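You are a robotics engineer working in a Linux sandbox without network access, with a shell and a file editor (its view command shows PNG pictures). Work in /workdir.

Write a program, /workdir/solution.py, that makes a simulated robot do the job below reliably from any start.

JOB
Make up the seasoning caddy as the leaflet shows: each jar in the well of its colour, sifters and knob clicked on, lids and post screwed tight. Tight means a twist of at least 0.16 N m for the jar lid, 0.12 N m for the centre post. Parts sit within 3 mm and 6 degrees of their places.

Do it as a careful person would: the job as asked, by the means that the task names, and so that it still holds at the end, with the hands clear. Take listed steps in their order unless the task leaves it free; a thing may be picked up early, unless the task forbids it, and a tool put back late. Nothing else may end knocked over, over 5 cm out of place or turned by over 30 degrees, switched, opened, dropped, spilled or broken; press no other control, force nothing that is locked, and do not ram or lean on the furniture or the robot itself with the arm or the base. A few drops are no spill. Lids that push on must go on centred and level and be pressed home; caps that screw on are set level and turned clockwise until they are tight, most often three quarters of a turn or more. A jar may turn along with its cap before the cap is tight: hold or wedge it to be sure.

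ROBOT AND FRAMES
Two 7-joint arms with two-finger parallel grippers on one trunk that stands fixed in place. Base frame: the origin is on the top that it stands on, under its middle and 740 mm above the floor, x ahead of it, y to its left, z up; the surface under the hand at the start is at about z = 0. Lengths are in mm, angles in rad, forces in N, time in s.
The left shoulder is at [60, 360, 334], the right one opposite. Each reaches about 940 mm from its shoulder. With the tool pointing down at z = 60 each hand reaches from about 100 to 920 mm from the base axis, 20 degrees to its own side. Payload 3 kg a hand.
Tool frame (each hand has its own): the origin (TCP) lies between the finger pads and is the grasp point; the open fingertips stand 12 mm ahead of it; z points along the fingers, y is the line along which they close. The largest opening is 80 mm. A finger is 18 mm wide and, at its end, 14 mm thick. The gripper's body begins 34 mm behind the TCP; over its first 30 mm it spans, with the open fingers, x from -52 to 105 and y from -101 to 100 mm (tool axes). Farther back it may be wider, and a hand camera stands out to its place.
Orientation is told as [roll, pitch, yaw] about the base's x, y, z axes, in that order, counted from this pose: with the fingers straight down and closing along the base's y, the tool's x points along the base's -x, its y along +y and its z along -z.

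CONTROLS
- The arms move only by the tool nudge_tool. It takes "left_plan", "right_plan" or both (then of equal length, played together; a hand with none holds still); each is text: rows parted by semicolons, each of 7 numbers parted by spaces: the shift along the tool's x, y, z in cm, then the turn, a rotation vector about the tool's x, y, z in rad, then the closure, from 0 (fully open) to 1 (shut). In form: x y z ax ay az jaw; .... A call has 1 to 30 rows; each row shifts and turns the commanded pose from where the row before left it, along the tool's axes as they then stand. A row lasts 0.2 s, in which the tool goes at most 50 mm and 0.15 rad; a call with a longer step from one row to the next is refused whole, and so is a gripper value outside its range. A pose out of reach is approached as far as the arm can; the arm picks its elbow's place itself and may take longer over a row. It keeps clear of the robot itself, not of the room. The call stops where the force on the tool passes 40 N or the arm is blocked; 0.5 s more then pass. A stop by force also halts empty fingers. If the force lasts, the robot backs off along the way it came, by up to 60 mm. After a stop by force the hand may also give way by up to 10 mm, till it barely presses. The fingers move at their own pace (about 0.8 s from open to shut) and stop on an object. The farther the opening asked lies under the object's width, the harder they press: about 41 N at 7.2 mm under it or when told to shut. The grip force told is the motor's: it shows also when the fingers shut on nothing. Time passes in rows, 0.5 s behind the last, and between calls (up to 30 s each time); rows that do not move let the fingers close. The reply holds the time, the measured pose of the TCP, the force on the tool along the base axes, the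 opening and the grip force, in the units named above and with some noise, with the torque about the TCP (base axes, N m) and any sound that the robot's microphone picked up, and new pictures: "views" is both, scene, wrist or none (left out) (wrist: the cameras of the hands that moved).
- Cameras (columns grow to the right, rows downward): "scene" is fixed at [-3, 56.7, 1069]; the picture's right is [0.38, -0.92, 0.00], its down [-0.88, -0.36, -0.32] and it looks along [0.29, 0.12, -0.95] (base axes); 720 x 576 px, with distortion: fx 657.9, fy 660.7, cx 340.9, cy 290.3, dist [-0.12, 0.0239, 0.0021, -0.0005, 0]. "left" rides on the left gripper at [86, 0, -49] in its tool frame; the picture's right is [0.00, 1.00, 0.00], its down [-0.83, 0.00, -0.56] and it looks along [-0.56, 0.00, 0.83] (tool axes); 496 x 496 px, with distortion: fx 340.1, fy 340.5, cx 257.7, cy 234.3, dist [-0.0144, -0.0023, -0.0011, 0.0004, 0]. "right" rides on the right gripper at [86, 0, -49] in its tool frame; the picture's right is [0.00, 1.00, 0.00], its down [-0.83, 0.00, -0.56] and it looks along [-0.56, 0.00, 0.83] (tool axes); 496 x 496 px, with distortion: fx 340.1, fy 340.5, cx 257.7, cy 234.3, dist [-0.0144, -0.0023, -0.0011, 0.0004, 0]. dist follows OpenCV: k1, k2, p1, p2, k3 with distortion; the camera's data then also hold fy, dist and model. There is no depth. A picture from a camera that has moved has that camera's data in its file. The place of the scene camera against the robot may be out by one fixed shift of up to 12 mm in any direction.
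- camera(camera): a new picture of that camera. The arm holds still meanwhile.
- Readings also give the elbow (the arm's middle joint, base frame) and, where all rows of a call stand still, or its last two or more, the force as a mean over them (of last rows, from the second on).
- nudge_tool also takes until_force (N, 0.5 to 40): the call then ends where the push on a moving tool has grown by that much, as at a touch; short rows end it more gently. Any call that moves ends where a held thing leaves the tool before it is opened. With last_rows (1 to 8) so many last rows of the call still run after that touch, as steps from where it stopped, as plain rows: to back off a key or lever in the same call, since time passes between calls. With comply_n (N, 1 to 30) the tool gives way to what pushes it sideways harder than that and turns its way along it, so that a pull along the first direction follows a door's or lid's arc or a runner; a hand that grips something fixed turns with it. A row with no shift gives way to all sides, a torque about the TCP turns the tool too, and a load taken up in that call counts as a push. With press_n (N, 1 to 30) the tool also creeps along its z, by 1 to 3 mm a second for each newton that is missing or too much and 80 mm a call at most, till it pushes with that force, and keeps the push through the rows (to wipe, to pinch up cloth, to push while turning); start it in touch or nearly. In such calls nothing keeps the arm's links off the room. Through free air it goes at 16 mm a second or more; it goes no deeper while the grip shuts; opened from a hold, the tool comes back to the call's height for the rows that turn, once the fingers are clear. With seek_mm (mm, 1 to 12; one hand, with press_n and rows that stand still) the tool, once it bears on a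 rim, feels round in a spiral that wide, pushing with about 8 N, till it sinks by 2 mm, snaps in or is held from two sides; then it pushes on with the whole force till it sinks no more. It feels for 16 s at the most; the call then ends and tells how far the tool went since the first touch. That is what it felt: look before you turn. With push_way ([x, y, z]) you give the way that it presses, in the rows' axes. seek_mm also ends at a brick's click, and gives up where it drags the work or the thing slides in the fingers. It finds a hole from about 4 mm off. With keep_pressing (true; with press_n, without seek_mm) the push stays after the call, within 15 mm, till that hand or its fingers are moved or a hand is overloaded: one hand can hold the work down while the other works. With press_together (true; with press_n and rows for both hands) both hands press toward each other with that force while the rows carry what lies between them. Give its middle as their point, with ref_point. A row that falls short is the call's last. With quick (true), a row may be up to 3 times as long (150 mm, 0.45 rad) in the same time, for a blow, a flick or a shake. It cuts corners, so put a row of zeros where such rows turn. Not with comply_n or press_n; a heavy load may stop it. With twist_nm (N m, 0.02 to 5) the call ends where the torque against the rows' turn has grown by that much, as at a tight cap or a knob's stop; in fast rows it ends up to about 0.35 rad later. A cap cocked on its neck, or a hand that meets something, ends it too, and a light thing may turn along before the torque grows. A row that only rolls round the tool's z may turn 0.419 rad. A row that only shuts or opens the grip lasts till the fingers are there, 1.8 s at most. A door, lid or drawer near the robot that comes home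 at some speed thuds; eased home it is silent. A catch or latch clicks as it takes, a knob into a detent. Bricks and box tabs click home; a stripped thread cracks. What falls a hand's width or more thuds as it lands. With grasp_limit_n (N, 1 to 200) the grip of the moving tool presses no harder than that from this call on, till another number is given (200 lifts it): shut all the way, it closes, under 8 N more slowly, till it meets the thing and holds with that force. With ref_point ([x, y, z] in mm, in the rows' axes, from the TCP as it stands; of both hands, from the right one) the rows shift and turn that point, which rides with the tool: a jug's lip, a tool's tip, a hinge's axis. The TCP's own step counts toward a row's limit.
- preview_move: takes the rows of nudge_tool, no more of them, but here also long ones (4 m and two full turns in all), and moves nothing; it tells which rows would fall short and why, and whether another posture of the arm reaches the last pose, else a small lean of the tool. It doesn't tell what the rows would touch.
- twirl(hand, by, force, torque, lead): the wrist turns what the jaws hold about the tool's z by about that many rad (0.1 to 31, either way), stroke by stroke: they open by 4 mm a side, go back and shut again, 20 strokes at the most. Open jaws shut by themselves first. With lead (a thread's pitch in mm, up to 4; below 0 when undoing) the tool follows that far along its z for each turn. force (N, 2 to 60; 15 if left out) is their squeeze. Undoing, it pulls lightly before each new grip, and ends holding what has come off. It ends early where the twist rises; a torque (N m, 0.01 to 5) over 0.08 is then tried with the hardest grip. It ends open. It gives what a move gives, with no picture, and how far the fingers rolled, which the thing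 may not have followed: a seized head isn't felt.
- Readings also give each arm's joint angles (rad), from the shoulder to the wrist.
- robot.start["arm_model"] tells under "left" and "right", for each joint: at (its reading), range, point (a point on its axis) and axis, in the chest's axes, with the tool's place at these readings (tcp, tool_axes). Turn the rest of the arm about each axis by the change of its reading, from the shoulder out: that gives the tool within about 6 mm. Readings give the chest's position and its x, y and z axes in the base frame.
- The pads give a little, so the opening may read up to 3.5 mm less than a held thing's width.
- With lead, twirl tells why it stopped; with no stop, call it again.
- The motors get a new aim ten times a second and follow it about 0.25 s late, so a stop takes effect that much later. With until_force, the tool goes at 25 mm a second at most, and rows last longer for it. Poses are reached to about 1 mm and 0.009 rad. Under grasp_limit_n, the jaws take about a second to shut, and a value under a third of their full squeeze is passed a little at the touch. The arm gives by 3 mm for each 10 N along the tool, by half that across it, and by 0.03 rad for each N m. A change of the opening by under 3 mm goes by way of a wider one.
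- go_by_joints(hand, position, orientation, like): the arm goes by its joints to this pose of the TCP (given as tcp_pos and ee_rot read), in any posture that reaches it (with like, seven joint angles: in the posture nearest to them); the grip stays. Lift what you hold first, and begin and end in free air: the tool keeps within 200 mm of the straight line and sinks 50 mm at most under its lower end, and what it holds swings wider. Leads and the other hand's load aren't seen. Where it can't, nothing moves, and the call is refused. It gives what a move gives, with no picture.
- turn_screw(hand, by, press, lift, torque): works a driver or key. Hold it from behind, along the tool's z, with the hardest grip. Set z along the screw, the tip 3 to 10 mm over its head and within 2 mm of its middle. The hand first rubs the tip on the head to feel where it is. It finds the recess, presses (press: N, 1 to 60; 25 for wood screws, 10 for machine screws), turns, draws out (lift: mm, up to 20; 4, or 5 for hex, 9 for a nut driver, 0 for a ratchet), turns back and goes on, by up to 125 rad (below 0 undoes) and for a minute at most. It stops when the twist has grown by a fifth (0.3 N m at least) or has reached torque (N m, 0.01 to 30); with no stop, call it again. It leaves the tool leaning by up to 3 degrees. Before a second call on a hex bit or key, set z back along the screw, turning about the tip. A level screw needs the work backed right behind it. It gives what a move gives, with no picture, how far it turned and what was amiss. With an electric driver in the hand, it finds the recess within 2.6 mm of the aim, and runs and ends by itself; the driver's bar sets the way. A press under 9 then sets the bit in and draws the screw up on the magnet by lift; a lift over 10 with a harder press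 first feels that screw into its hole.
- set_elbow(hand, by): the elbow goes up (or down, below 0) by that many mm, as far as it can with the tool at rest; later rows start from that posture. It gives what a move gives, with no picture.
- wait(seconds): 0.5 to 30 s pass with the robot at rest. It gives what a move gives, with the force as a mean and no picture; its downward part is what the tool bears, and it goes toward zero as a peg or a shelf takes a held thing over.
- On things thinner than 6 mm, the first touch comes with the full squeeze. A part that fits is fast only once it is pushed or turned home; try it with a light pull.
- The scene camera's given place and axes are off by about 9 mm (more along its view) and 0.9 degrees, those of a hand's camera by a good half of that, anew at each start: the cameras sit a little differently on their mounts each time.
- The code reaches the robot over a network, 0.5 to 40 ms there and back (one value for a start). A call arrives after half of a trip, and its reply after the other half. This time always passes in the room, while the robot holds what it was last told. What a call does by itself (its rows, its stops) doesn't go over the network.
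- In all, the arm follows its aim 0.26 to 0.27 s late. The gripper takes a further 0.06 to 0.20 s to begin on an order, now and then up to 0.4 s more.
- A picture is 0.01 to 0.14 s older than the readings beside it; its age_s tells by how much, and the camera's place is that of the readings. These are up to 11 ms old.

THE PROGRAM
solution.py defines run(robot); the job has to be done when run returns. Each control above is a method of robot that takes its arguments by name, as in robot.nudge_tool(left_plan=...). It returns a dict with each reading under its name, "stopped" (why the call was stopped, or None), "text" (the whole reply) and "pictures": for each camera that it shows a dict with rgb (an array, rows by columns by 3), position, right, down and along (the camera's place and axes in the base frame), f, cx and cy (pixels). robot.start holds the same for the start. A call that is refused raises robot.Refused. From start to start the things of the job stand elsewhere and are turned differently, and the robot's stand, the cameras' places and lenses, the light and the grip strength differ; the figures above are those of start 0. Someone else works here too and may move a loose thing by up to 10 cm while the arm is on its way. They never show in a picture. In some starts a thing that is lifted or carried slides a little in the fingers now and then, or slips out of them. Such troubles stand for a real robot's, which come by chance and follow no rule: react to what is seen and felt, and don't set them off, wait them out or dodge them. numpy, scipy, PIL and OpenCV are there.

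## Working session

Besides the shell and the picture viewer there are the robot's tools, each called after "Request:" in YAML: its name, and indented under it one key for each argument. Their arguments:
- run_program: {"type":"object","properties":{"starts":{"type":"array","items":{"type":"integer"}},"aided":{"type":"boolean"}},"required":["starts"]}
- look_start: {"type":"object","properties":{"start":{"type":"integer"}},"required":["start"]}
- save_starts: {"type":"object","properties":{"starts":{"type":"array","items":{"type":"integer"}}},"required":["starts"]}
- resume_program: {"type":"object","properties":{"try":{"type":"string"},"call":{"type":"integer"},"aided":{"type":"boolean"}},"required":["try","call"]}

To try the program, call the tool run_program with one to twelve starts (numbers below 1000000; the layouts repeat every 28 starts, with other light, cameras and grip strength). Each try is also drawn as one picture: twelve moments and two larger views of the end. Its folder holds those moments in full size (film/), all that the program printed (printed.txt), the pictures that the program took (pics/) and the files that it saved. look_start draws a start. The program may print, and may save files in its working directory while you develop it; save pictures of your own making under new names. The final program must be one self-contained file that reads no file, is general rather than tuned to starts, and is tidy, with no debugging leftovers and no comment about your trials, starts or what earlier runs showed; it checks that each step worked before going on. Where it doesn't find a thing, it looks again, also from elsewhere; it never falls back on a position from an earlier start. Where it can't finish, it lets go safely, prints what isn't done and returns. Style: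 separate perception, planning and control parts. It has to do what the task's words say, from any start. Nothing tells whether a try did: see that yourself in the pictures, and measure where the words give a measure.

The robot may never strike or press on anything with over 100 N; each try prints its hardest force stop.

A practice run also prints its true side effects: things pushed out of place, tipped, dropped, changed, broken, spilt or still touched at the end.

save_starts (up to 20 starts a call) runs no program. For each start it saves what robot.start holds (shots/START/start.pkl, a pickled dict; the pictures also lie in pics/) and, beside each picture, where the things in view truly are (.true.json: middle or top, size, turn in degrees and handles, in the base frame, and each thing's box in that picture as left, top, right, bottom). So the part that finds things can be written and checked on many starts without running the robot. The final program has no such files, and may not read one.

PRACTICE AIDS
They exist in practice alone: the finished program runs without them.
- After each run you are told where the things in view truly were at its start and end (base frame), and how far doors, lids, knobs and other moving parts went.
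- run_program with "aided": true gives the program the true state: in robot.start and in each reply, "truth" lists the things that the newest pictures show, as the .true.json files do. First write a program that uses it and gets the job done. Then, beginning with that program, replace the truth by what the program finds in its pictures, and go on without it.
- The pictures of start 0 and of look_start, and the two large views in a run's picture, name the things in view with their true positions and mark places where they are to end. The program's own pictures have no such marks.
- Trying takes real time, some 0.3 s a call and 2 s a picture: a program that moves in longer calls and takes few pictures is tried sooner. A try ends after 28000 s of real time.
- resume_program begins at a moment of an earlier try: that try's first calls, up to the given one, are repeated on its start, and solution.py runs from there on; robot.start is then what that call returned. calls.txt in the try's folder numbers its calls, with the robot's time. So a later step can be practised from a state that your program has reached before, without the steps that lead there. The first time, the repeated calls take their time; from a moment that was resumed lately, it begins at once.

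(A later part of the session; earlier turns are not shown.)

```bash
cd /workdir; cat src/s0_head.py src/s1_shapes.py src/s2a_view.py src/s2b_colour.py
```

```text
"""Make up the seasoning caddy: jars into their wells, then sifters, lids, centre post and knob.

Lengths are in mm, angles in rad, forces in N.  A pose is a 4 x 4 matrix in the base frame.  A part's own
frame has its origin in the middle of its foot and z along its axis.
"""
import heapq
from dataclasses import dataclass, field
from functools import lru_cache, partial
from itertools import islice, product
from typing import NamedTuple

import cv2
import numpy as np
from scipy import ndimage
from scipy.optimize import least_squares
from scipy.spatial import cKDTree
from scipy.spatial.transform import Rotation

HANDS = ("left", "right")
UP = np.array([0.0, 0.0, 1.0])
TURN = 2 * np.pi


class Trouble(Exception):
    """A step did not work out; the caller may look again and try another way."""


# ======================================================================================================
# Geometry
# ======================================================================================================

def _spin(angle, i, j):
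    angle = np.asarray(angle, float)
    pose = np.zeros(angle.shape + (4, 4)) + np.eye(4)
    pose[..., i, i] = pose[..., j, j] = np.cos(angle)
    pose[..., j, i] = np.sin(angle)
    pose[..., i, j] = -np.sin(angle)
    return pose


def rot_x(angle):
    return _spin(angle, 1, 2)


def rot_y(angle):
    return _spin(angle, 2, 0)


def rot_z(angle):
    return _spin(angle, 0, 1)


def shift(vector):
    vector = np.asarray(vector, float)
    pose = np.zeros(vector.shape[:-1] + (4, 4)) + np.eye(4)
    pose[..., :3, 3] = vector
    return pose


def twist(vector):
    """The pose of a shift (first three numbers) with a rotation vector (last three)."""
    vector = np.asarray(vector, float)
    pose = shift(vector[..., :3])
    pose[..., :3, :3] = Rotation.from_rotvec(vector[..., 3:]).as_matrix()
    return pose


def untwist(pose):
    return np.concatenate([pose[..., :3, 3], Rotation.from_matrix(pose[..., :3, :3]).as_rotvec()], -1)


def inverse(pose):
    return np.linalg.inv(pose)


def place(pose, points):
    """Points (n, 3) carried by one pose or by a stack of poses."""
    return points @ np.swapaxes(pose[..., :3, :3], -1, -2) + pose[..., None, :3, 3]


def carry_balls(pose, balls):
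    """The same for balls, which are rows of x, y, z and radius."""
    centres = place(pose, balls[:, :3])
    return np.concatenate([centres, np.broadcast_to(balls[:, 3:], centres.shape[:-1] + (1,))], -1)


def balls_at(points, radius):
    return np.c_[points, np.full(len(points), radius)]


def about(point, motion):
    """A motion given in base axes, with its turn made about a point."""
    return shift(point) @ motion @ shift(-np.asarray(point))


def length(vectors):
    return np.linalg.norm(vectors, axis=-1)


def unit(vectors):
    return vectors / np.maximum(length(vectors), 1e-9)[..., None]


def wrap(angle):
    return (angle + np.pi) % TURN - np.pi


def lean(pose):
    """How far a pose's z axis is from pointing up."""
    return np.arccos(np.clip(pose[..., 2, 2], -1, 1))


def angle_between(first, second):
    return length(untwist(inverse(first) @ second)[..., 3:])


def turned_onto(axis, goal):
    """The least turn that brings one direction onto another."""
    normal = np.cross(axis, goal)
    return twist(np.r_[0, 0, 0, unit(normal) * np.arctan2(length(normal), axis @ goal)])


def grid(*axes):
    return np.stack(np.meshgrid(*axes, indexing="ij"), -1).reshape(-1, len(axes)).astype(float)


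TOOL_DOWN = np.diag([-1.0, 1.0, -1.0, 1.0])


def pose_from_reading(position, angles):
    return shift(position) @ rot_z(angles[2]) @ rot_y(angles[1]) @ rot_x(angles[0]) @ TOOL_DOWN


def angles_of(tool):
    turn = tool @ TOOL_DOWN
    yaw = np.arctan2(turn[1, 0], turn[0, 0])
    rest = rot_z(-yaw) @ turn
    return np.array([np.arctan2(-rest[1, 2], rest[1, 1]), np.arctan2(-rest[2, 0], rest[0, 0]), yaw])


# ======================================================================================================
# The parts
# ======================================================================================================

COLOURS = ("red", "yellow", "green", "purple", "blue")      # anticlockwise round the caddy
WELL_CIRCLE, WELL_HALF, WELL_FLOOR, CADDY_TOP = 72.0, 22.8, 10.0, 27.9


def rounded_square(points, half, corner):
    """Signed distance of points from a square with rounded corners; a circle if `corner` equals `half`."""
    beyond = abs(points[..., :2]) - np.asarray(half - corner)[..., None]
    return length(np.maximum(beyond, 0)) + np.minimum(beyond.max(-1), 0) - corner


class Shape:
    """A solid of stacked rings, sampled into coloured patches and into edges.

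    A ring is (z, half width, corner radius or None if round, sharp, material up to the next ring); they
    run from the middle of the foot outwards, up, and in to the middle of the top.
    """

    SIDES = 40

    def __init__(self, rings):
        sizes, sharp, materials = [], [], []
        for ring, after in zip(rings, rings[1:] + rings[-1:]):
            first, last = (np.array([z, half, corner or half]) for z, half, corner, *_ in (ring, after))
            steps = int(length((last - first)[:2]) / 7) + 1
            sizes += list(np.linspace(first, last, steps + 1)[:-1])
            sharp += [ring[3]] + [False] * (steps - 1)
            materials += [ring[4]] * steps
        z, half, corner = np.array(sizes).T[..., None]
        outer = np.flatnonzero(half > 1e-6)
        self.profile = [values[outer, 0] for values in (z + 1e-4 * np.arange(len(z))[:, None], half, corner)]
        self.height, self.half_width = z.max(), half.max()
        self.square = bool((corner < half).any())
        levels = np.linspace(0, self.height, int(self.height / 8) + 3)[1:-1]
        self.balls = np.c_[levels[:, None] * UP, np.interp(levels, *self.profile[:2]) * (1.2 if self.square else 1.03)]

        angle = np.arange(self.SIDES) * TURN / self.SIDES
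        outward, radius = np.c_[np.cos(angle), np.sin(angle)], half + 0 * angle
        for _ in range(8):
            radius = radius - rounded_square(radius[..., None] * outward, half, corner)
        mesh = np.dstack([radius[..., None] * outward, z + 0 * angle])
        beside = np.roll(mesh, -1, 1)
        faces = np.cross(beside[1:] - mesh[:-1], mesh[1:] - beside[:-1]) / 2
        normals = unit(faces)
        chosen = grid(range(len(faces)), range(self.SIDES)).sum(1) % 3 == 0
        self.points = ((mesh + beside)[:-1] + (mesh + beside)[1:]).reshape(-1, 3)[chosen] / 4
        self.areas = 3 * faces.reshape(-1, 3)[chosen]
        self.materials = np.repeat(materials[:-1], self.SIDES)[chosen]
        self.cloud = mesh[outer].reshape(-1, 3)

        along_rings = [mesh[1:-1], beside[1:-1], normals[:-1], normals[1:]]
        across_rings = [mesh[:-1], mesh[1:], normals, np.roll(normals, 1, 1)]
        self.edges = np.concatenate([np.stack(e, 2).reshape(-1, 4, 3) for e in (along_rings, across_rings)])
        self.sharp = np.r_[np.repeat(sharp[1:-1], self.SIDES), np.zeros(normals[..., 0].size, bool)]

    def mark(self, corners, step=6.0):
        """Adds the outline of something level that is seen from above."""
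        for first, second in zip(corners, np.roll(corners, -1, 0)):
            ends = np.linspace(first, second, int(length(second - first) / step) + 2)
            self.edges = np.concatenate([self.edges, [[a, b, UP, UP] for a, b in zip(ends, ends[1:])]])
            self.sharp = np.r_[self.sharp, np.ones(len(ends) - 1, bool)]

    def keep_edges(self, chosen):
        self.edges, self.sharp = self.edges[chosen], self.sharp[chosen]

    def paint(self, points, area, material):
        """Adds level patches of another material."""
        self.points = np.concatenate([self.points, points])
        self.areas = np.concatenate([self.areas, np.tile(UP * area / len(points), (len(points), 1))])
        self.materials = np.r_[self.materials, [material] * len(points)]

    def contains(self, points, skin):
        """Whether points lie deeper than `skin` inside."""
        z = points[..., 2]
        half, corner = (np.interp(z + skin, self.profile[0], sizes) for sizes in self.profile[1:])
        return (rounded_square(points, half, corner) < -skin) & (z > skin) & (z < self.height - skin)


def jar_shape(colour):
    spice = colour + " spice"
    return Shape([(0, 0, None, False, spice), (0, 20, 4, False, spice), (1.5, 21.6, 5, False, spice),
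                  (33, 21.9, 5, True, colour), (66.3, 21.9, 5, True, spice), (74, 21.3, 5, False, spice),
                  (81, 18.2, None, False, "glass"), (82.3, 19.5, None, False, "glass"),
                  (87.6, 19.1, None, False, "glass"), (90.3, 17.2, None, False, "glass"),
                  (95.4, 17.1, None, True, "glass"), (95.4, 15, None, False, spice), (95.4, 0, None, False, spice)])


def turned_shape(*bands, sharp=()):
    """A round solid from bands of a material and its pairs of height and radius; `sharp` pairs are creases."""
    return Shape([(*pair, None, pair in sharp, material) for material, *pairs in bands for pair in pairs])


def well_pose(colour):
    """Where a jar stands in the caddy's frame."""
    return rot_z(COLOURS.index(colour) * TURN / 5) @ shift([WELL_CIRCLE, 0, WELL_FLOOR])


def caddy_shape():
    shape = turned_shape(("wood", (0, 0), (0, 112.7), (CADDY_TOP, 112.7), (CADDY_TOP, 3), (40, 3), (40, 0)))
    shape.points, shape.areas, shape.materials = shape.points[:0], shape.areas[:0], shape.materials[:0]
    shape.keep_edges(length(shape.edges[:, 0, :2]) < 4)
    balls = grid(np.arange(-108, 109, 9), np.arange(-108, 109, 9), [CADDY_TOP - 5], [6.5])
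    shape.balls = balls[length(balls[:, :2]) < 108]
    square, top = np.array([[1, 1, 0], [-1, 1, 0], [-1, -1, 0], [1, -1, 0]]), CADDY_TOP - WELL_FLOOR
    for colour in COLOURS:
        well = well_pose(colour)
        shape.mark(place(well, square * WELL_HALF + [0, 0, top]))
        shape.mark(place(well, square * [5, 17, 0] + [31, 0, top]))
        shape.paint(place(well, grid([-14, -5, 5, 14], [-14, -5, 5, 14], [3])), 1400, colour)
        shape.paint(place(well, grid([29, 33], [-12, 0, 12], [top])), 340, colour)
    return shape


def sifter_shape():
    """Its side lies in shade, so only the rim and the middle hole count as edges."""
    shape = turned_shape(("shade", (0, 0), (0, 19.2)), ("white", (7.3, 19.4), (8.6, 18.6), (8.6, 0)),
                         sharp=[(7.3, 19.4)])
    shape.keep_edges(shape.edges[:, 0, 2] > 6)
    shape.mark(place(rot_z(np.arange(8) * TURN / 8), np.array([[2.0, 0, 8.6]]))[:, 0])
    return shape


KNOB_CREASES = [(0, 7.8), (0, 13.8), (4.6, 19.2), (13.3, 19.1)]
SHAPES = {
    "caddy": caddy_shape(),
    "sifter": sifter_shape(),
    "lid": turned_shape(("black", (0, 0), (0, 23.5), (20.6, 22.3), (20.6, 0)), sharp=[(20.6, 22.3)]),
    "post": turned_shape(("brown", (0, 0), (0, 17), (6, 17), (8.2, 11), (125.3, 10.9)),
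                         ("steel", (125.3, 6), (135.5, 5.9), (136.5, 4.5), (136.5, 0)), sharp=[(125.3, 10.9)]),
    "knob": turned_shape(("hole", (0, 0)), ("brown", *KNOB_CREASES, (20, 18.8), (24, 15.9), (27, 8.8), (28.6, 3),
                                            (29, 0)), sharp=KNOB_CREASES),
    **{colour + " jar": jar_shape(colour) for colour in COLOURS}}
NEEDED = {**{name: 1 for name in SHAPES}, "sifter": 5, "lid": 5}


@dataclass(eq=False)
class Part:
    name: str
    pose: np.ndarray
    sights: list = field(default_factory=list)      # views, with depth pictures, of it where it is now
    base: "Part" = None                             # what it is mounted on
    turned: float = 0.0                             # how far it has been screwed on
    slack: bool = False                             # on its thread, but not tight yet

    @property
    def shape(self):
        return SHAPES[self.name]

    @property
    def kind(self):
        return self.name.split()[-1]

    @property
    def middle(self):
        return place(self.pose, UP[None] * self.shape.height / 2)[0]

    @property
    def stands(self):
        return lean(self.pose) < 1e-3

    @property
    def lies(self):
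        """Whether it is a long part on its side."""
        return self.kind in ("jar", "post") and lean(self.pose) > 0.8

    @property
    def floor(self):
        return self.cloud()[:, 2].min()

    def cloud(self):
        return place(self.pose, self.shape.cloud)

    def balls(self):
        return carry_balls(self.pose, self.shape.balls)

    def stack(self):
        """This part and all that it is mounted on, from the top down."""
        return [self] + (self.base.stack() if self.base else [])


@dataclass(eq=False)
class Seat:
    """Where a part of some name belongs."""
    name: str
    base: Part
    offset: np.ndarray

    @property
    def pose(self):
        return self.base.pose @ self.offset


def seats_for(kind, parts):
    """The seats for one kind of part on what is mounted so far."""
    base_kind, height = {"jar": ("caddy", 0), "sifter": ("jar", 89.0), "lid": ("sifter", -10.0),
                         "post": ("caddy", CADDY_TOP), "knob": ("post", 125.4)}[kind]
    bases = [part for part in parts if part.kind == base_kind and part.stack()[-1].kind == "caddy"]
    if kind == "jar":
        return [Seat(colour + " jar", base, well_pose(colour)) for base in bases for colour in COLOURS]
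    return [Seat(kind, base, shift(UP * height)) for base in bases]


# ======================================================================================================
# Perception: pictures
# ======================================================================================================

def given_pose(picture):
    pose = shift(picture["position"])
    axes = np.stack([picture[axis] for axis in ("right", "down", "along")], 1)
    pose[:3, :3] = Rotation.from_matrix(axes).as_matrix()
    return pose


@dataclass(eq=False)
class Camera:
    """What is learnt about one hand's camera."""
    mount: np.ndarray                                               # its given pose in the tool frame
    error: np.ndarray = field(default_factory=lambda: np.zeros(6))  # how it really sits, as a twist
    cast: np.ndarray = None                                         # the table's hue as it shows it


class View:
    """One picture of a hand's camera, freed of distortion; `tool` is the hand's pose at the time."""

    def __init__(self, picture, camera, tool):
        self.camera, self.given = camera, tool @ camera.mount
        self.focal = np.array([picture["f"], picture.get("fy", picture["f"])])
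        self.centre = np.array([picture["cx"], picture["cy"]])
        matrix = np.diag([*self.focal, 1])
        matrix[:2, 2] = self.centre
        self.size = np.array(picture["rgb"].shape[1::-1])
        maps = cv2.initUndistortRectifyMap(matrix, np.array(picture.get("dist", np.zeros(5)), float), None, matrix,
                                           self.size.tolist(), cv2.CV_32FC1)
        self.rgb = cv2.remap(np.ascontiguousarray(picture["rgb"], np.uint8), *maps, cv2.INTER_CUBIC,
< truncated lines 378-386 >
...are in the picture."""
        pixels = seen[..., :2] / np.maximum(seen[..., 2:], 1) * self.focal + self.centre
        inside = ((pixels > 3) & (pixels < self.size - 4)).all(-1) & (seen[..., 2] > 20)
        return np.where(inside[..., None], pixels, 0), inside

    def depth_with(self, balls):
        """A half-size picture of how far off the robot and these balls are."""
        centres = place(inverse(self.pose), balls[:, :3])
        depth = np.full_like(self.fixed_depth, np.inf)
        for index in np.argsort(-centres[:, 2]):
            (x, y, z), radius = centres[index], balls[index, 3]
            if z > radius + 5 and max(abs(x), abs(y)) < z + 2 * radius:
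                centre = (np.array([x, y]) / z * self.focal + self.centre) / 2
                size = self.focal[0] / 2 * radius / np.sqrt(z * z - radius * radius)
                stretch = length(centres[index]) / np.sqrt(z * z - radius * radius)
                cv2.ellipse(depth, (centre, (2 * size * stretch, 2 * size), np.degrees(np.arctan2(y, x))), z, -1)
        return np.minimum(depth, self.fixed_depth)

    def shows(self, seen, depth):
        """Pixels of points in the camera's frame, and whether nothing in the depth picture hides them."""
        pixels, inside = self.pixels(seen)
        column, row = np.moveaxis((pixels / 2 + 0.5).astype(int), -1, 0)
        return pixels, inside & (seen[..., 2] < depth[row, column])

    def rays(self, pixels):
        return unit(np.c_[(pixels - self.centre) / self.focal, np.ones(len(pixels))])


# ======================================================================================================
# Perception: exact poses from edges, and how the cameras sit
# ======================================================================================================

CAMERA_SPREAD = np.array([5, 5, 5, 0.008, 0.008, 0.008])


def visible_edges(shape, pose, view, depth):
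    """The outline and the creases of a shape as a view shows them: ends in the camera's frame."""
    to_camera = inverse(view.pose) @ pose
    eye = inverse(to_camera)[:3, 3]
    middles = shape.edges[:, :2].mean(1)
    rays = unit(eye - middles)
    facing = np.einsum("nki,ni->nk", shape.edges[:, 2:], rays)
    index = np.flatnonzero((facing.prod(1) < 0) | shape.sharp & (facing.max(1) > 0.15))
    towards_eye = middles[index, None] + rays[index, None] * np.geomspace(2, 140, 16)[:, None]
    index = index[~shape.contains(towards_eye, 0.3).any(1)]
    index = index[view.shows(place(to_camera, middles[index]), depth)[1]]
    return place(to_camera, shape.edges[index, 0]), place(to_camera, shape.edges[index, 1])


def edge_misses(view, first, second, reach):
    """Looks across each edge for the nearest clear step in colour.

    Returns the edges' middles, how each one's pixel offset grows with a shift of it, the offsets, weights.
    """
    middles = (first + second) / 2
    pixels = view.pixels(middles)[0]
    along = (second[:, :2] / second[:, 2:] - first[:, :2] / first[:, 2:]) * view.focal
    weights = np.minimum(length(along) / 5, 1)
    along = unit(along)
    across = along[:, ::-1] * [1, -1]
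    offsets = np.arange(-reach - 1.5, reach + 1.6, 0.5)
    spots = pixels[:, None] + offsets[:, None] * across[:, None]
    profile = sum(cv2.remap(view.rgb, (spots + side * along[:, None]).astype(np.float32), None, cv2.INTER_LINEAR,
                            borderMode=cv2.BORDER_REPLICATE).astype(np.float32) for side in (-1.2, 0, 1.2)) / 3
    profile = ndimage.gaussian_filter1d(profile, 1.0, axis=1)
    steps = (profile[:, 2:] - profile[:, :-2]) / (profile.mean((1, 2), keepdims=True) + 12)
    strength = length(steps) + 1.5 * length(steps - steps.mean(2, keepdims=True))
    before, here, after = strength[:, :-2], strength[:, 1:-1], strength[:, 2:]
    offsets = offsets[2:-2]
    merit = np.sqrt(here) * ((here >= before) & (here >= after)) * np.exp(-(offsets / (reach + 0.5)) ** 2)
    best = np.arange(len(merit)), merit.argmax(1)
    before, here, after = before[best], here[best], after[best]
    misses = offsets[best[1]] + 0.25 * (after - before) / np.maximum(2 * here - before - after, 1e-6)
    clarity = np.clip((here - 0.03) / 0.12, 0, 1) * (merit[best] > 0)
    slope = across * view.focal / middles[:, 2:]
    slope = np.c_[slope, -(slope * middles[:, :2]).sum(1) / middles[:, 2]]
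    return middles, slope, np.where(clarity > 0, misses, reach), weights, clarity


def fit_edges(sightings, spreads, cameras=(), reaches=(5, 4, 3, 2, 2)):
    """Moves parts, and the given cameras on their mounts, until the parts' edges lie on those in the pictures.

    `sightings` maps each part to pairs of a view and its depth picture.  `spreads` maps each part to a
    6 x 6 matrix whose columns are the shifts and turns (base axes, about its middle) that it may well make.
    Returns for each part how much of its edges was found, from 0 to 1.
    """
    parts, cameras = list(sightings), list(cameras)
    moved = np.r_[np.zeros(6 * len(parts)), *[camera.error / CAMERA_SPREAD for camera in cameras]]
    for reach in reaches:
        normal, pull, support = np.eye(len(moved)), -moved, {}
        for index, part in enumerate(parts):
            found = total = 1e-6
            for view, depth in sightings[part]:
                first, second = visible_edges(part.shape, part.pose, view, depth)
                if not len(first):
                    continue
                middles, slope, misses, weights, clarity = edge_misses(view, first, second, reach)
                found += weights @ (clarity * np.exp(-(misses / 1.2) ** 2))
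                total += weights.sum()
                pose, rows = view.pose, np.zeros((len(misses), len(moved)))
                outer = slope @ pose[:3, :3].T
                lever = place(pose, middles) - part.middle
                rows[:, 6 * index:6 * index + 6] = np.c_[outer, np.cross(lever, outer)] @ spreads[part]
                if view.camera in cameras:
                    start = 6 * (len(parts) + cameras.index(view.camera))
                    rows[:, start:start + 6] = -np.c_[slope, np.cross(middles, slope)] * CAMERA_SPREAD
                weights = weights * clarity / (1 + (misses / (0.3 * reach)) ** 2)
                normal += rows.T @ (rows * weights[:, None])
                pull += rows.T @ (weights * misses)
            support[part] = found / total
        step = np.linalg.solve(normal, pull)
        moved += step
        for part, change in zip(parts, step.reshape(-1, 6)):
            part.pose = about(part.middle, twist(spreads[part] @ change)) @ part.pose
        for camera, change in zip(cameras, step.reshape(-1, 6)[len(parts):]):
            camera.error = camera.error + change * CAMERA_SPREAD
    return support


def matched_rays(views):
    """Rows of two views' indices and the rays along which both see the same speck of texture."""
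    sift, matcher, features, rows = cv2.SIFT_create(500, contrastThreshold=0.02), cv2.BFMatcher(), [], []
    for view in views:
        grey = cv2.cvtColor(view.rgb, cv2.COLOR_RGB2GRAY)
        clear = cv2.resize(np.uint8(view.fixed_depth > 200), grey.shape[::-1])
        keys, descriptors = sift.detectAndCompute(np.uint8(np.clip(75 * np.log(grey / 8 + 0.75), 0, 255)), clear)
        features.append((view.rays(np.array([key.pt for key in keys]).reshape(-1, 2) - 0.25), descriptors))
    for i, j in zip(*np.triu_indices(len(views), 1)):
        apart = length(views[i].given[:3, 3] - views[j].given[:3, 3])
        if 30 < apart < 600 and min(len(features[i][0]), len(features[j][0])) > 1:
            for best, second in matcher.knnMatch(features[i][1], features[j][1], k=2):
                if best.distance < 0.75 * second.distance:
                    rows.append([i, j, *features[i][0][best.queryIdx], *features[j][0][best.trainIdx]])
    return np.array(rows).reshape(-1, 8)


def align_cameras(views, cameras):
    """A first measure of how the cameras sit: rays to the same speck must meet."""
    rows = matched_rays(views)
    given = np.array([view.given for view in views])
    owner = [cameras.index(view.camera) for view in views]

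    def meet(errors):
        poses = given @ twist(errors.reshape(-1, 6) * CAMERA_SPREAD)[owner]
        first, second = poses[rows[:, 0].astype(int)], poses[rows[:, 1].astype(int)]
        one = np.einsum("nij,nj->ni", first[:, :3, :3], rows[:, 2:5])
        other = np.einsum("nij,nj->ni", second[:, :3, :3], rows[:, 5:])
        base, normal = second[:, :3, 3] - first[:, :3, 3], np.cross(one, other)
        ranges = np.array([(np.cross(base, ray) * normal).sum(1) for ray in (other, one)])
        ranges /= (normal ** 2).sum(1) + 1e-9
        return views[0].focal[0] * (base * unit(normal)).sum(1) / np.maximum(np.hypot(*ranges), 1), ranges

    errors = np.zeros(6 * len(cameras))
    misses, ranges = meet(errors)
    rows = rows[(abs(misses) < 15) & ((ranges > 80) & (ranges < 900)).all(0)]
    for scale in (4, 1.5, 0.5, 0.3):
        errors = least_squares(lambda x: np.r_[meet(x)[0], 0.3 * x], errors, loss="cauchy", f_scale=scale).x
    for camera, error in zip(cameras, errors.reshape(-1, 6)):
        camera.error = error * CAMERA_SPREAD


# ======================================================================================================
# Perception: colours
# ======================================================================================================

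# Hue (degrees) and saturation in the plane of log(R/G), log(B/G); their scatter along and across; the log
# of the brightness against the surroundings, and its scatter.
MATERIALS = {
    "wood": (-57, 0.42, 0.06, 0.018, 0.0, 0.16), "beige": (-62, 0.22, 0.035, 0.014, 0.0, 0.16),
    "teal": (-170, 0.42, 0.05, 0.035, 0.0, 0.16), "paper": (-58, 0.08, 0.045, 0.02, 0.1, 0.35),
    "white": (-61, 0.08, 0.045, 0.03, 0.55, 0.25), "black": (-49, 0.1, 0.09, 0.07, -0.8, 0.4),
    "brown": (-47, 0.52, 0.11, 0.035, -0.75, 0.32), "glass": (-59, 0.16, 0.07, 0.03, 0.05, 0.4),
    "steel": (-49, 0.14, 0.14, 0.03, -0.3, 0.5), "hole": (-47, 0.45, 0.25, 0.08, -1.5, 0.45),
    "shade": (-61, 0.12, 0.1, 0.08, -0.2, 0.6),
    "red": (-13, 0.95, 0.3, 0.11, -0.4, 0.4), "red spice": (-20, 0.75, 0.3, 0.09, -0.4, 0.4),
    "yellow": (-78, 1.3, 0.45, 0.08, -0.1, 0.3), "yellow spice": (-64, 0.95, 0.35, 0.09, -0.2, 0.3),
    "green": (-124, 0.73, 0.25, 0.14, -0.4, 0.4), "green spice": (-90, 0.45, 0.15, 0.08, -0.4, 0.4),
    "purple": (46, 0.58, 0.22, 0.11, -0.45, 0.35), "purple spice": (-66, 0.34, 0.08, 0.035, -0.05, 0.4),
    "blue": (113, 0.45, 0.19, 0.08, -0.4, 0.35), "blue spice": (-50, 0.18, 0.08, 0.045, -0.7, 0.4),
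}
FLOORS = ("wood", "beige", "teal")


def tint(material):
    hue, saturation = MATERIALS[material][:2]
    return saturation * np.array([np.cos(np.radians(hue)), np.sin(np.radians(hue))])


def chroma(rgb):
    logs = np.log(cv2.GaussianBlur(rgb.astype(np.float32), (0, 0), 0.7) + 4)
    return logs[..., ::2] - logs[..., 1:2]


def colour_cast(views):
    """How far a camera's colours are off, going by the table's wood."""
    hues = np.concatenate([chroma(view.rgb)[::6, ::6].reshape(-1, 2) for view in views]) - tint("wood")
    cast = np.zeros(2)
    for reach in (0.14, 0.1, 0.08, 0.06, 0.06):
        cast = np.r_[hues[length(hues - cast) < reach], [cast]].mean(0)
    return cast


@lru_cache(maxsize=40)
def colour_features(view):
    """Chroma, and brightness against the surroundings, for every second pixel."""
    pose = view.pose
    distance = np.clip(pose[2, 3] / max(-pose[2, 2], 0.3), 160, 600)
    grey = cv2.GaussianBlur(view.rgb, (0, 0), 0.7)[::2, ::2].mean(2)
    around = cv2.medianBlur(np.uint8(grey), 2 * int(28 * view.focal[0] / distance) + 1)
    hues = chroma(view.rgb)[::2, ::2] - view.camera.cast
    return np.dstack([hues, np.log((grey + 4) / (around + 4.0))]).astype(np.float32)


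def likelihood(features, material, use_brightness=True):
    _, saturation, along, across, brightness, scatter = MATERIALS[material]
    axis = unit(tint(material)).astype(np.float32)
    squares = ((features[..., :2] @ axis - saturation) / along) ** 2 + (
        features[..., 1::-1] @ (axis * np.float32([1, -1])) / across) ** 2
    if use_brightness:
        squares = squares + ((features[..., 2] - brightness) / scatter) ** 2
    return (1 + squares / 6) ** -4.5 / (16 * along * across * (scatter if use_brightness else 0.4))


@lru_cache(maxsize=40)
def background(view):
    return sum(likelihood(colour_features(view), floor) for floor in FLOORS) / 3 + 0.05


@lru_cache(maxsize=400)
def evidence(view, material):
    """From -1 to 1: whether each pixel shows this material rather than a floor or anything else."""
    odds = likelihood(colour_features(view), material) / background(view)
    return np.float16(np.clip(np.log(odds + 1e-6) / 2.5, -1, 1))


@lru_cache(maxsize=40)
def floor_shares(view):
    """For each pixel the chance that it shows wood, beige or teal, whatever the shade."""
    chances = np.dstack([likelihood(colour_features(view), name, False) for name in (*FLOORS, "paper")])
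    return np.float16(chances[..., :3] / (chances.sum(2, keepdims=True) + 0.3))


def sample(view, depth, seen, image):
    """A half-size image's values at points in the camera's frame, and which of the points are in sight."""
    pixels, shown = view.shows(seen, depth)
    column, row = np.moveaxis((pixels / 2 + 0.5).astype(int), -1, 0)
    return image[row, column], shown


def colour_score(shape, poses, sights):
    """For each pose: the visible area (mm2, over all views) weighed by its evidence, and that area itself."""
    score, area = np.zeros((2, len(poses)))
    for view, depth in sights:
        to_camera = np.float32(inverse(view.pose) @ poses)
        seen = place(to_camera, np.float32(shape.points))
        facing = -np.einsum("pni,pni->pn", np.float32(shape.areas) @ to_camera[:, :3, :3].swapaxes(1, 2), unit(seen))
        for material in set(shape.materials):
            chosen = shape.materials == material
            values, shown = sample(view, depth, seen[:, chosen], evidence(view, material))
            weights = np.maximum(facing[:, chosen], 0) * shown
            score += (weights * values).sum(1)
            area += weights.sum(1)
    return score, area


def climb(score, poses, spread, rng, settle=None, rounds=6, keep=5, brood=14):
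    """The best pose found by varying the best ones again and again; `spread` is in base axes."""
    values = score(poses)
    for scale in 0.65 ** np.arange(rounds):
        best = np.argsort(-values)[:keep]
        parents = np.repeat(poses[best], brood, 0)
        centres = shift(parents[:, :3, 3])
        young = centres @ twist(rng.normal(size=(len(parents), 6)) * spread * scale) @ inverse(centres) @ parents
        young = settle(young) if settle else young
        poses, values = np.concatenate([poses[best], young]), np.r_[values[best], score(young)]
    return poses[values.argmax()], values.max()
```

```bash
cd /workdir; cat src/s2c_table.py src/s2d_parts.py src/s2e_scene.py
```

```text
# ======================================================================================================
# Perception: the table, its boards, the walls and the leaflets
# ======================================================================================================

BOARD = 8.0                                 # thickness of the cutting boards
PAGE_HALF, PAGE_SLOPE, STAND_DEPTH = 210.0, np.array([139.0, 0, 264]), 193.0


class TableMap:
    """A plan of the table: which floor each cell has, as far as it has been seen."""

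    STEP = 8.0
    XS, YS = np.arange(-140, 1000, STEP), np.arange(-1200, 1300, STEP)

    def __init__(self):
        self.cells = grid(self.XS, self.YS, [BOARD / 2])
        self.sums = np.zeros((len(self.cells), 4))

    def add(self, view, depth):
        shares, shown = sample(view, depth, place(inverse(view.pose), self.cells), floor_shares(view))
        weights = shown * (length(self.cells - view.pose[:3, 3]) < 800)
        self.sums += np.c_[shares, np.ones(len(shares))] * weights[:, None]

    def floors(self):
        """For each cell the index of its floor, or -1."""
        shares = self.sums[:, :3] / np.maximum(self.sums[:, 3:], 1)
        return np.where(shares.sum(1) > 0.5, shares.argmax(1), -1).reshape(len(self.XS), -1)

    def extent(self):
        """How far the table is known to go: back, left and right."""
        wood = ndimage.binary_opening(self.floors() == 0, np.ones((5, 5))) & (self.XS[:, None] > 100)
        xs, ys = self.XS[wood.sum(1) > 14], self.YS[wood[self.XS < 480].sum(0) > 10]
        return (xs.max(), ys.max(), ys.min()) if len(xs) and len(ys) else (0.0, 0.0, 0.0)

    def heights(self):
        """The floor's height in each cell.  A board is a rectangle, whatever stands on it."""
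        back, left, _ = self.extent()
        floors = np.where((self.XS[:, None] < back - 30) & (self.YS < left - 30), self.floors(), -1)
        mask = np.zeros(floors.shape, np.uint8)
        for floor in (1, 2):
            patches, count = ndimage.label(ndimage.binary_opening(floors == floor, np.ones((4, 4))))
            if count:
                largest = patches == 1 + np.bincount(patches.ravel())[1:].argmax()
                corners = cv2.boxPoints(cv2.minAreaRect(np.float32(np.argwhere(largest)[:, ::-1])))
                cv2.fillConvexPoly(mask, np.round(corners).astype(np.int32), 1)
        return BOARD * mask

    def lookup(self, plan, points):
        index = np.round((points[..., :2] - [self.XS[0], self.YS[0]]) / self.STEP).astype(int)
        return plan[tuple(np.moveaxis(np.clip(index, 0, np.array(plan.shape) - 1), -1, 0))]


def leaflet_points(pose):
    page = grid(np.linspace(0, 1, 28), np.linspace(-PAGE_HALF, PAGE_HALF, 39))
    sides = grid(np.linspace(0, STAND_DEPTH, 17), [-PAGE_HALF, -150, 150, PAGE_HALF], np.arange(0, 265, 12))
    behind = (sides[:, 0] >= sides[:, 2] * PAGE_SLOPE[0] / PAGE_SLOPE[2]) & (
        (abs(sides[:, 1]) < PAGE_HALF) | (sides[:, 2] == 0))
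    return place(pose, np.r_[page[:, :1] * PAGE_SLOPE + page[:, 1:] * [0, 1, 0], sides[behind]])


def find_leaflets(views, extent, rng):
    """Poses (middle of the front foot, x pointing back) of the leaflets on their stands."""
    def outline(margin):
        rise, half = np.linspace(0.03, 0.9, 12)[:, None] * PAGE_SLOPE, PAGE_HALF - margin
        foot = grid([margin], np.linspace(-200, 200, 24), [1.9 * max(margin, 0)])
        return np.r_[foot, rise + [0, half, 0], rise - [0, half, 0]]

    def score(poses, margins):
        total = np.zeros(len(poses))
        for view in views:
            to_camera = np.float32(inverse(view.pose) @ poses)
            bare = 1 - floor_shares(view).sum(2, dtype=np.float32)
            for margin in margins:
                inner, shown = sample(view, view.fixed_depth, place(to_camera, outline(margin)),
                                      evidence(view, "paper") > 0)
                outer, also = sample(view, view.fixed_depth, place(to_camera, outline(-margin)), bare)
                total += ((inner * (1 - outer) - 0.5 * (1 - inner)) * (shown & also)).sum(1) / len(margins)
        return total

    back, left, right = extent
    x, y, yaw = grid(np.arange(340, back - 150, 40), np.arange(right, left - 150, 50), [-0.5, -0.25, 0, 0.25, 0.5]).T
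    starts = shift(np.c_[x, y, 0 * x]) @ rot_z(yaw)
    rough, found = score(starts, [30]), []
    for _ in range(3):
        if not len(rough) or rough.max() < -1e5:
            break
        pose, _ = climb(partial(score, margins=[8, 24]), starts[np.argsort(-rough)[:12]], [20, 25, 0, 0, 0, 0.12],
                        rng, rounds=4, brood=10)
        pose, value = climb(partial(score, margins=[3, 6]), pose[None], [6, 8, 0, 0, 0, 0.03], rng, rounds=4, brood=8)
        rough[abs(starts[:, 1, 3] - pose[1, 3]) < 2 * PAGE_HALF] = -1e6
        if value > 20 and all(abs(pose[1, 3] - other[1, 3]) > 400 for other in found):
            found.append(pose)
    return found


def find_clutter(sights, extent):
    """Points of low things that are no known part: no view shows a floor there, and some show a thing."""
    back, left, right = extent
    points = grid(np.arange(-60, back - 15, 10), np.arange(right + 15, left - 15, 10), np.arange(8, 130, 15))
    free, filled = np.zeros((2, len(points)))
    for view, depth in sights:
        floor = cv2.dilate(floor_shares(view).sum(2, dtype=np.float32), np.ones((2, 2))) > 0.25
        kinds = np.where(np.isfinite(depth[:len(floor), :floor.shape[1]]), 0, np.where(floor, 1, 2))
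        kind, shown = sample(view, depth, place(inverse(view.pose), points), kinds)
        free += shown & (kind == 1)
        filled += shown & (kind == 2)
    solid = ((filled >= 2) & (filled > 4 * free)).reshape(len(np.unique(points[:, 0])), -1, 9)
    patches, _ = ndimage.label(solid, np.ones((3, 3, 3)))
    grounded = np.flatnonzero(np.bincount(patches[..., :2].ravel())[1:] >= 5) + 1
    return points[np.isin(patches, grounded).ravel()]


# ======================================================================================================
# Perception: finding the parts
# ======================================================================================================

ANY_WAY = np.diag([5, 5, 4, 0.15, 0.15, 0.15])
SLIDING = np.diag([4, 4, 0.1, 0, 0, 0.1])
FROM_AFAR, FROM_CLOSE = (4, 3, 3, 2, 2), (10, 7, 5, 3, 2, 2)     # pixels within which edges are sought


def resting_ways(name):
    """The turns in which a loose part may lie, in groups that look alike; upright comes first."""
    kind = name.split()[-1]
    ways = [rot_z(np.arange(3 if SHAPES[name].square else 1) * np.pi / 6)]
    lying = rot_z(np.arange(20) * TURN / 20) @ rot_y(np.pi / 2)
    if kind in ("jar", "post"):
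        ways.append(lying)
    if kind == "knob":
        ways += [rot_x([np.pi]), *lying[::2, None]]
    return ways


def likely_places(name, sights, cells, expected):
    """Where in a plan of cells (rows, columns, xy) the colours of a part show; clear and near places first."""
    material, heights = {"sifter": ("white", [12]), "lid": ("black", [20]), "knob": ("brown", [18]),
                         "post": ("brown", [16, 70]), "caddy": ("purple", [20])}.get(
        name, (name.split()[0], [25, 52]))
    peaks = []
    for height in heights:
        points = np.dstack([cells, np.full(cells.shape[:2], height)]).reshape(-1, 3)
        total, seen = np.zeros((2, len(points)))
        for view, depth in sights:
            values, shown = sample(view, depth, place(inverse(view.pose), points), evidence(view, material))
            total += (1 + values) * shown
            seen += shown
        plan = ndimage.gaussian_filter((total / (seen + 0.5)).reshape(cells.shape[:2]), 1.0)
        best = (plan == ndimage.maximum_filter(plan, 9)) & (plan > 0.55)
        peaks += zip(plan[best], cells[best])
    places = []
    for _, cell in sorted(peaks, key=lambda peak: length(peak[1] - expected[:2]) / 700 - peak[0]):
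        if all(length(cell - other) > 22 for other in places):
            places.append(cell)
    return places


def in_sight(point, sights, most):
    """The nearest of the sights that show a point."""
    seen = [place(inverse(view.pose), point[None]) for view, _ in sights]
    order = sorted(range(len(sights)), key=lambda index: length(seen[index][0]))
    return [sights[i] for i in order if sights[i][0].shows(seen[i] * 0.85, sights[i][1])[1][0]][:most]


def is_close(view, part):
    return length(view.pose[:3, 3] - part.middle) < 330


def search_pose(name, starts, sights, floors, rng):
    """The pose of a loose part, near one of the starts, that its colours support best."""
    shape = SHAPES[name]
    centre = shift(UP * shape.height / 2)

    def drop(poses):
        lowest = (poses[:, 2, :3] @ (shape.cloud[::2] - centre[:3, 3]).T).min(1) + poses[:, 2, 3]
        return shift((np.clip(lowest, min(floors), max(floors)) - lowest)[:, None] * UP) @ poses

    def score(poses):
        return colour_score(shape, poses @ inverse(centre), sights)[0]

    rocking = 0.04 if name == "post" else 0.1
    return climb(score, drop(starts @ centre), [5, 5, 4, rocking, rocking, 0.15], rng, drop)[0] @ inverse(centre)


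def grade(part, sights, spread, reaches):
    """Fits a part to its edges.  Returns how well edges and colours bear it out: above 0 it is there."""
    support = fit_edges({part: sights}, {part: spread}, reaches=reaches)[part]
    (score,), (area,) = colour_score(part.shape, part.pose[None], sights)
    return support + 0.6 * score / (area + 300) - 0.58


def best_fit(name, poses, sights, spread, reaches):
    """The best of the fits that begin at these poses: its grade and the part."""
    parts = [Part(name, pose) for pose in poses]
    return max(((grade(part, sights, spread, reaches), part) for part in parts), key=lambda fit: fit[0])


def face_up(part):
    """Of the directions (base axes) in which a part's flat faces look, the one that is nearest to up."""
    axes = part.pose[:3, :3].T if part.shape.square else part.pose[:3, 2:3].T
    return max(np.r_[axes, -axes], key=lambda axis: axis[2])


def levelled(part, floor, ray):
    """The pose of a part laid flat on a floor; its middle moves along a ray."""
    flat = about(part.middle, turned_onto(face_up(part), UP)) @ part.pose
    return shift(ray * (floor - place(flat, part.shape.cloud)[:, 2].min()) / ray[2]) @ flat


def at_rest(part):
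    """The pose in which a part ends that is let go on a level floor."""
    return part.pose if part.lies else levelled(part, part.floor, UP)


def settle(part, floors, reaches):
    """Fits a loose part to its sights, flat on one of the floors unless it clearly leans.  Returns its grade.

    The round knob hardly shows a lean, so at a board's edge it is never taken to be level.
    """
    ray = part.middle - part.sights[0][0].pose[:3, 3]
    rises = [0] + [floor - part.floor for floor in floors if abs(floor - part.floor) > 2]
    value, free = best_fit(part.name, [shift(ray * rise / ray[2]) @ part.pose for rise in rises], part.sights,
                           ANY_WAY, reaches)
    slant, ball = np.arccos(min(face_up(free)[2], 1)), part.kind == "knob"
    if slant < 0.6 and not (ball and len(floors) > 1):
        level = best_fit(part.name, [levelled(free, floor, ray) for floor in floors], part.sights, SLIDING,
                         reaches[-4:])
        if slant < (0.6 if ball else 0.2 if len(floors) == 1 else 0.07) or level[0] > value - 0.06:
            value, free = level
    part.pose = free.pose
    return value


def identify(name, spot, sights, floors, rng):
    """The best fit of a loose part of this name near a spot: its grade and the part."""
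    sights, fits = in_sight(np.r_[spot, 25], sights, 6), [(-np.inf, None)]
    for way, turns in enumerate(resting_ways(name) if sights else []):
        along = np.arange(-48, 49, 16) if name == "post" and way else [0]
        aside = np.arange(-24, 25, 8) if name.endswith("jar") else [-8, 0, 8]
        starts = (turns[:, None] @ shift(grid([0], [0], along) - UP * SHAPES[name].height / 2)).reshape(-1, 4, 4)
        starts = shift(grid(aside, aside, [0]) + [*spot, 0])[:, None] @ starts
        part = Part(name, search_pose(name, starts.reshape(-1, 4, 4), sights, floors, rng), sights)
        value = settle(part, floors, FROM_CLOSE if is_close(sights[0][0], part) else FROM_AFAR)
        fits.append((value - 0.05 * bool(way), part))
    return max(fits, key=lambda fit: fit[0])


def search_caddy(starts, members, sights, rng):
    """The caddy's pose that the colours support best; `members` pairs shapes with their poses in its frame."""
    def score(poses):
        return sum(colour_score(shape, poses @ offset, sights)[0] for shape, offset in members)

    rough = np.concatenate([score(chunk) for chunk in np.array_split(starts, len(starts) // 500 + 1)])
    return climb(score, starts[np.argsort(-rough)[:12]], [6, 6, 0, 0, 0, 0.1], rng, rounds=7)[0]


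# ======================================================================================================
# Perception: all that is known of the scene
# ======================================================================================================

NEAR_WALLS = np.array([700.0, 540.0, -1300.0])      # back, left, right: counted as walls till more table is seen
IN_FINGERS = np.diag([2.5, 0.3, 2.5, 0.015, 0.08, 0.015])


class Scene:
    """The table, the parts and the other things on it."""

    def __init__(self, robot_balls, rng):
        self.rng, self.table, self.parts = rng, TableMap(), []
        taken = (robot_balls[:, :2] + robot_balls[:, 3:]).max(0) + 20
        self.walls = self.near_walls = np.r_[np.maximum(NEAR_WALLS[:2], taken), NEAR_WALLS[2]]
        self.floor = self.table.heights()
        self.leaflets = self.clutter = np.zeros((0, 3))

    @property
    def caddy(self):
        return next((part for part in self.parts if part.name == "caddy"), None)

    def lacking(self, name):
        return NEEDED[name] - sum(part.name == name for part in self.parts)

    def loose(self, name):
        return [part for part in self.parts if part.name == name and not part.base]

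    def open_seats(self, kind):
        return [seat for seat in seats_for(kind, self.parts)
                if not any(part.name == seat.name and part.base is seat.base for part in self.parts)]

    def pile(self, part):
        """A part and all that is mounted on it, from the bottom up."""
        return sorted((other for other in self.parts if part in other.stack()), key=lambda other: len(other.stack()))

    def slack_parts(self):
        return [part for part in self.parts if part.slack]

    def points(self, without=()):
        """Points on everything that stands on the table."""
        return np.concatenate([self.leaflets, self.clutter] + [p.cloud() for p in self.parts if p not in without])

    def sights(self, views, without=()):
        balls = np.concatenate([np.zeros((0, 4))] + [part.balls() for part in self.parts if part not in without])
        return [(view, view.depth_with(balls)) for view in views]

    def floors_near(self, point, reach=32):
        """The heights on which a loose part may stand about here."""
        if length(point[:2] - self.caddy.pose[:2, 3]) < self.caddy.shape.half_width:
            return np.array([CADDY_TOP])
        return np.unique(self.table.lookup(self.floor, point[:2] + reach * grid([-1, 0, 1], [-1, 0, 1])))

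    def free_spots(self, without=()):
        """Middles of level, empty patches of the table, and how far the nearest thing is from each."""
        (back, left, right), cells, patch = self.table.extent(), self.table.cells[:, :2], np.ones((11, 11))
        seen = ndimage.binary_erosion(ndimage.binary_closing(self.table.floors() >= 0, patch), patch)
        level = ndimage.minimum_filter(self.floor, 11) == ndimage.maximum_filter(self.floor, 11)
        inside = ((cells > [100, right + 100]) & (cells < [back - 130, left - 130])).all(1)
        spots = np.c_[cells, self.floor.ravel()][(seen & level).ravel() & inside]
        return spots, cKDTree(np.r_[self.points(without), STAND][:, :2]).query(spots[:, :2])[0]

    def move(self, part, pose):
        """Gives a part a new pose; what is mounted on it goes along."""
        motion = pose @ inverse(part.pose)
        for other in self.pile(part):
            other.pose = motion @ other.pose

    def map_table(self, views):
        """Takes the cameras' colour casts, the table's plan and its walls from these views."""
        for cached in (colour_features, background, evidence, floor_shares):
            cached.cache_clear()
        for camera in {view.camera for view in views}:
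            camera.cast = colour_cast([view for view in views if view.camera is camera])
        self.table = TableMap()
        for view in views:
            self.table.add(view, view.fixed_depth)
        self.walls = np.r_[np.maximum(self.near_walls[:2], self.table.extent()[:2]), NEAR_WALLS[2]]
        self.floor = self.table.heights()

    def map_leaflets(self, views):
        poses = find_leaflets(views, self.table.extent(), self.rng)
        self.leaflets = np.concatenate([np.zeros((0, 3))] + [leaflet_points(pose) for pose in poses])
        for view in views:
            view.fixed_depth = view.depth_with(balls_at(self.leaflets, 8))

    def map_clutter(self, views):
        self.clutter = find_clutter(self.sights(views), self.table.extent())
        self._clear_clutter(self.parts)

    def _clear_clutter(self, parts):
        """Forgets the clutter that these parts account for."""
        for part in parts:
            self.clutter = self.clutter[cKDTree(part.cloud()[:, :2]).query(self.clutter[:, :2])[0] > 24]

    def _cells(self, around, reach):
        back, left, right = self.table.extent()
        low, high = np.array([-60, right]), np.array([back, left])
        if around is not None:
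            low, high = np.maximum(low, around[:2] - reach), np.minimum(high, around[:2] + reach)
        xs, ys = (np.arange(first, max(last, first + 12), 6) for first, last in zip(low, high))
        return grid(xs, ys).reshape(len(xs), -1, 2)

    def find_caddy(self, views):
        """Looks for the caddy anywhere in these views; tells whether it is there."""
        sights, best = self.sights(views), (0.0, None)
        for spot in likely_places("caddy", sights, self._cells(None, 0), np.array([300, 0]))[:8]:
            starts = shift(np.r_[spot, 0]) @ rot_z(np.arange(36) * TURN / 36) @ inverse(well_pose("purple"))
            starts[:, 2, 3], near = 0, in_sight(np.r_[spot, 25], sights, 6)
            caddy = Part("caddy", search_caddy(starts, [(SHAPES["caddy"], np.eye(4))], near, self.rng), near)
            best = max(best, (grade(caddy, near, SLIDING, FROM_AFAR), caddy), key=lambda fit: fit[0])
        self.parts += [best[1]] if best[1] else []
        return best[1] is not None

    def refind_caddy(self, views, reach):
        """Looks for the caddy, with its jars, within `reach` of its last place; tells whether it is there."""
        caddy = self.caddy
        jars = [part for part in self.parts if part.base is caddy and part.kind == "jar"]
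        members = [(part.shape, inverse(caddy.pose) @ part.pose) for part in [caddy] + jars]
        steps = np.arange(-reach, reach + 1, 12)
        x, y, yaw = grid(steps, steps, np.linspace(-1, 1, 7) * reach / 200).T
        sights = self.sights(views, self.pile(caddy))
        self.move(caddy, search_caddy(shift(np.c_[x, y, 0 * x]) @ caddy.pose @ rot_z(yaw), members, sights, self.rng))
        caddy.sights = self.sights(views, [caddy])
        fitted = Part("caddy", caddy.pose)
        value = grade(fitted, caddy.sights, SLIDING, FROM_CLOSE)
        self.move(caddy, fitted.pose)
        return value > 0

    def find(self, name, views, around=None, reach=0.0):
        """Looks for the lacking loose parts of a name, anywhere or within `reach` of a place.

        The farther from the caddy something lies, the better it has to match to count as a part of its kit.
        """
        sights, fits, lacking = self.sights(views), [], self.lacking(name)
        expected = self.caddy.middle if around is None else around
        for spot in likely_places(name, sights, self._cells(around, reach), expected)[:lacking + 9]:
            if sum(value > 0.5 for value, _ in fits) >= lacking:
                break
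            value, part = identify(name, spot, sights, self.floors_near(spot), self.rng)
            if part and not under_stand(part.middle) and not any(overlap(part, p) for p in self.parts):
                value -= max(0, length(part.middle - self.caddy.middle) - 620) / 400
                rivals = [fit for fit in fits if overlap(part, fit[1])]
                if all(value > fit[0] for fit in rivals):
                    fits = [fit for fit in fits if fit not in rivals] + [(value, part)]
        found = [part for value, part in sorted(fits, key=lambda fit: -fit[0])[:lacking] if value > 0.15]
        self.parts += found
        self._clear_clutter(found)
        return found

    def confirm(self, part, view):
        """Whether a close view shows a part about where it is believed to be; if so it refines the pose.

        A loose part has to match the better, the less the view is backed by earlier ones.
        """
        sights, fixed = self.sights([view], part.stack()[:-1] or [part]), part.base or part is self.caddy
        trial, floors = Part(part.name, part.pose, sights), self.floors_near(part.middle)

        def fit(reaches):
            return grade(trial, trial.sights, SLIDING, reaches) if fixed else settle(trial, floors, reaches)

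        value = fit(FROM_CLOSE)
        change = length(trial.middle - part.middle)
        backed = sum(is_close(earlier, part) for earlier, _ in part.sights) > 1 and change < 5
        if value < (0 if fixed or backed else 0.5 if change > 3 or part.kind == "knob" else 0.2):
            return False
        if part.sights and change < (1.5 if fixed else 5):
            trial.sights = sights + part.sights[:3]
            fit(FROM_AFAR)
        part.sights = trial.sights
        self.move(part, trial.pose)
        return True

    def calibrate(self, views, cameras):
        """Refines how the cameras sit, together with the places of the level parts."""
        parts = [part for part in self.parts if part.stands and part.kind in ("caddy", "sifter", "lid")]
        for part in parts:
            part.sights = in_sight(part.middle, self.sights(views, [part]), 8)
        for _ in range(2):
            fit_edges({part: part.sights for part in parts}, {part: SLIDING for part in parts}, cameras)
        for part in self.parts:
            if part is not self.caddy:
                part.sights = in_sight(part.middle, self.sights(views, [part]), 5) or part.sights
                settle(part, self.floors_near(part.middle), FROM_AFAR)


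def overlap(part, other):
    """Whether two fits claim the same room."""
    return other.shape.contains(place(inverse(other.pose), part.cloud()), 2).mean() > 0.1 or (
        length(part.middle - other.middle) < 20)


def held_pose(name, pose, view, tool):
    """Where a view shows a part that was last held at this pose; both poses are in the tool frame.

    If it isn't clearly there, it may have slid down between the pads or swung round them.
    """
    spread, fits = np.kron(np.eye(2), tool[:3, :3]) @ IN_FINGERS, []
    down = unit(-tool[2, :3] * [1, 0, 1])
    for slide, swing in product(np.arange(0, SHAPES[name].height / 3 + 4, 5), (0, 0.25, -0.25)):
        part = Part(name, tool @ rot_y(swing) @ shift(slide * down) @ pose)
        support = fit_edges({part: [(view, view.fixed_depth)]}, {part: spread}, reaches=FROM_CLOSE)[part]
        fits.append((support - 0.15 * bool(fits), inverse(tool) @ part.pose))
        if fits[0][0] > 0.75:
            break
    return max(fits, key=lambda fit: fit[0])[1]
```

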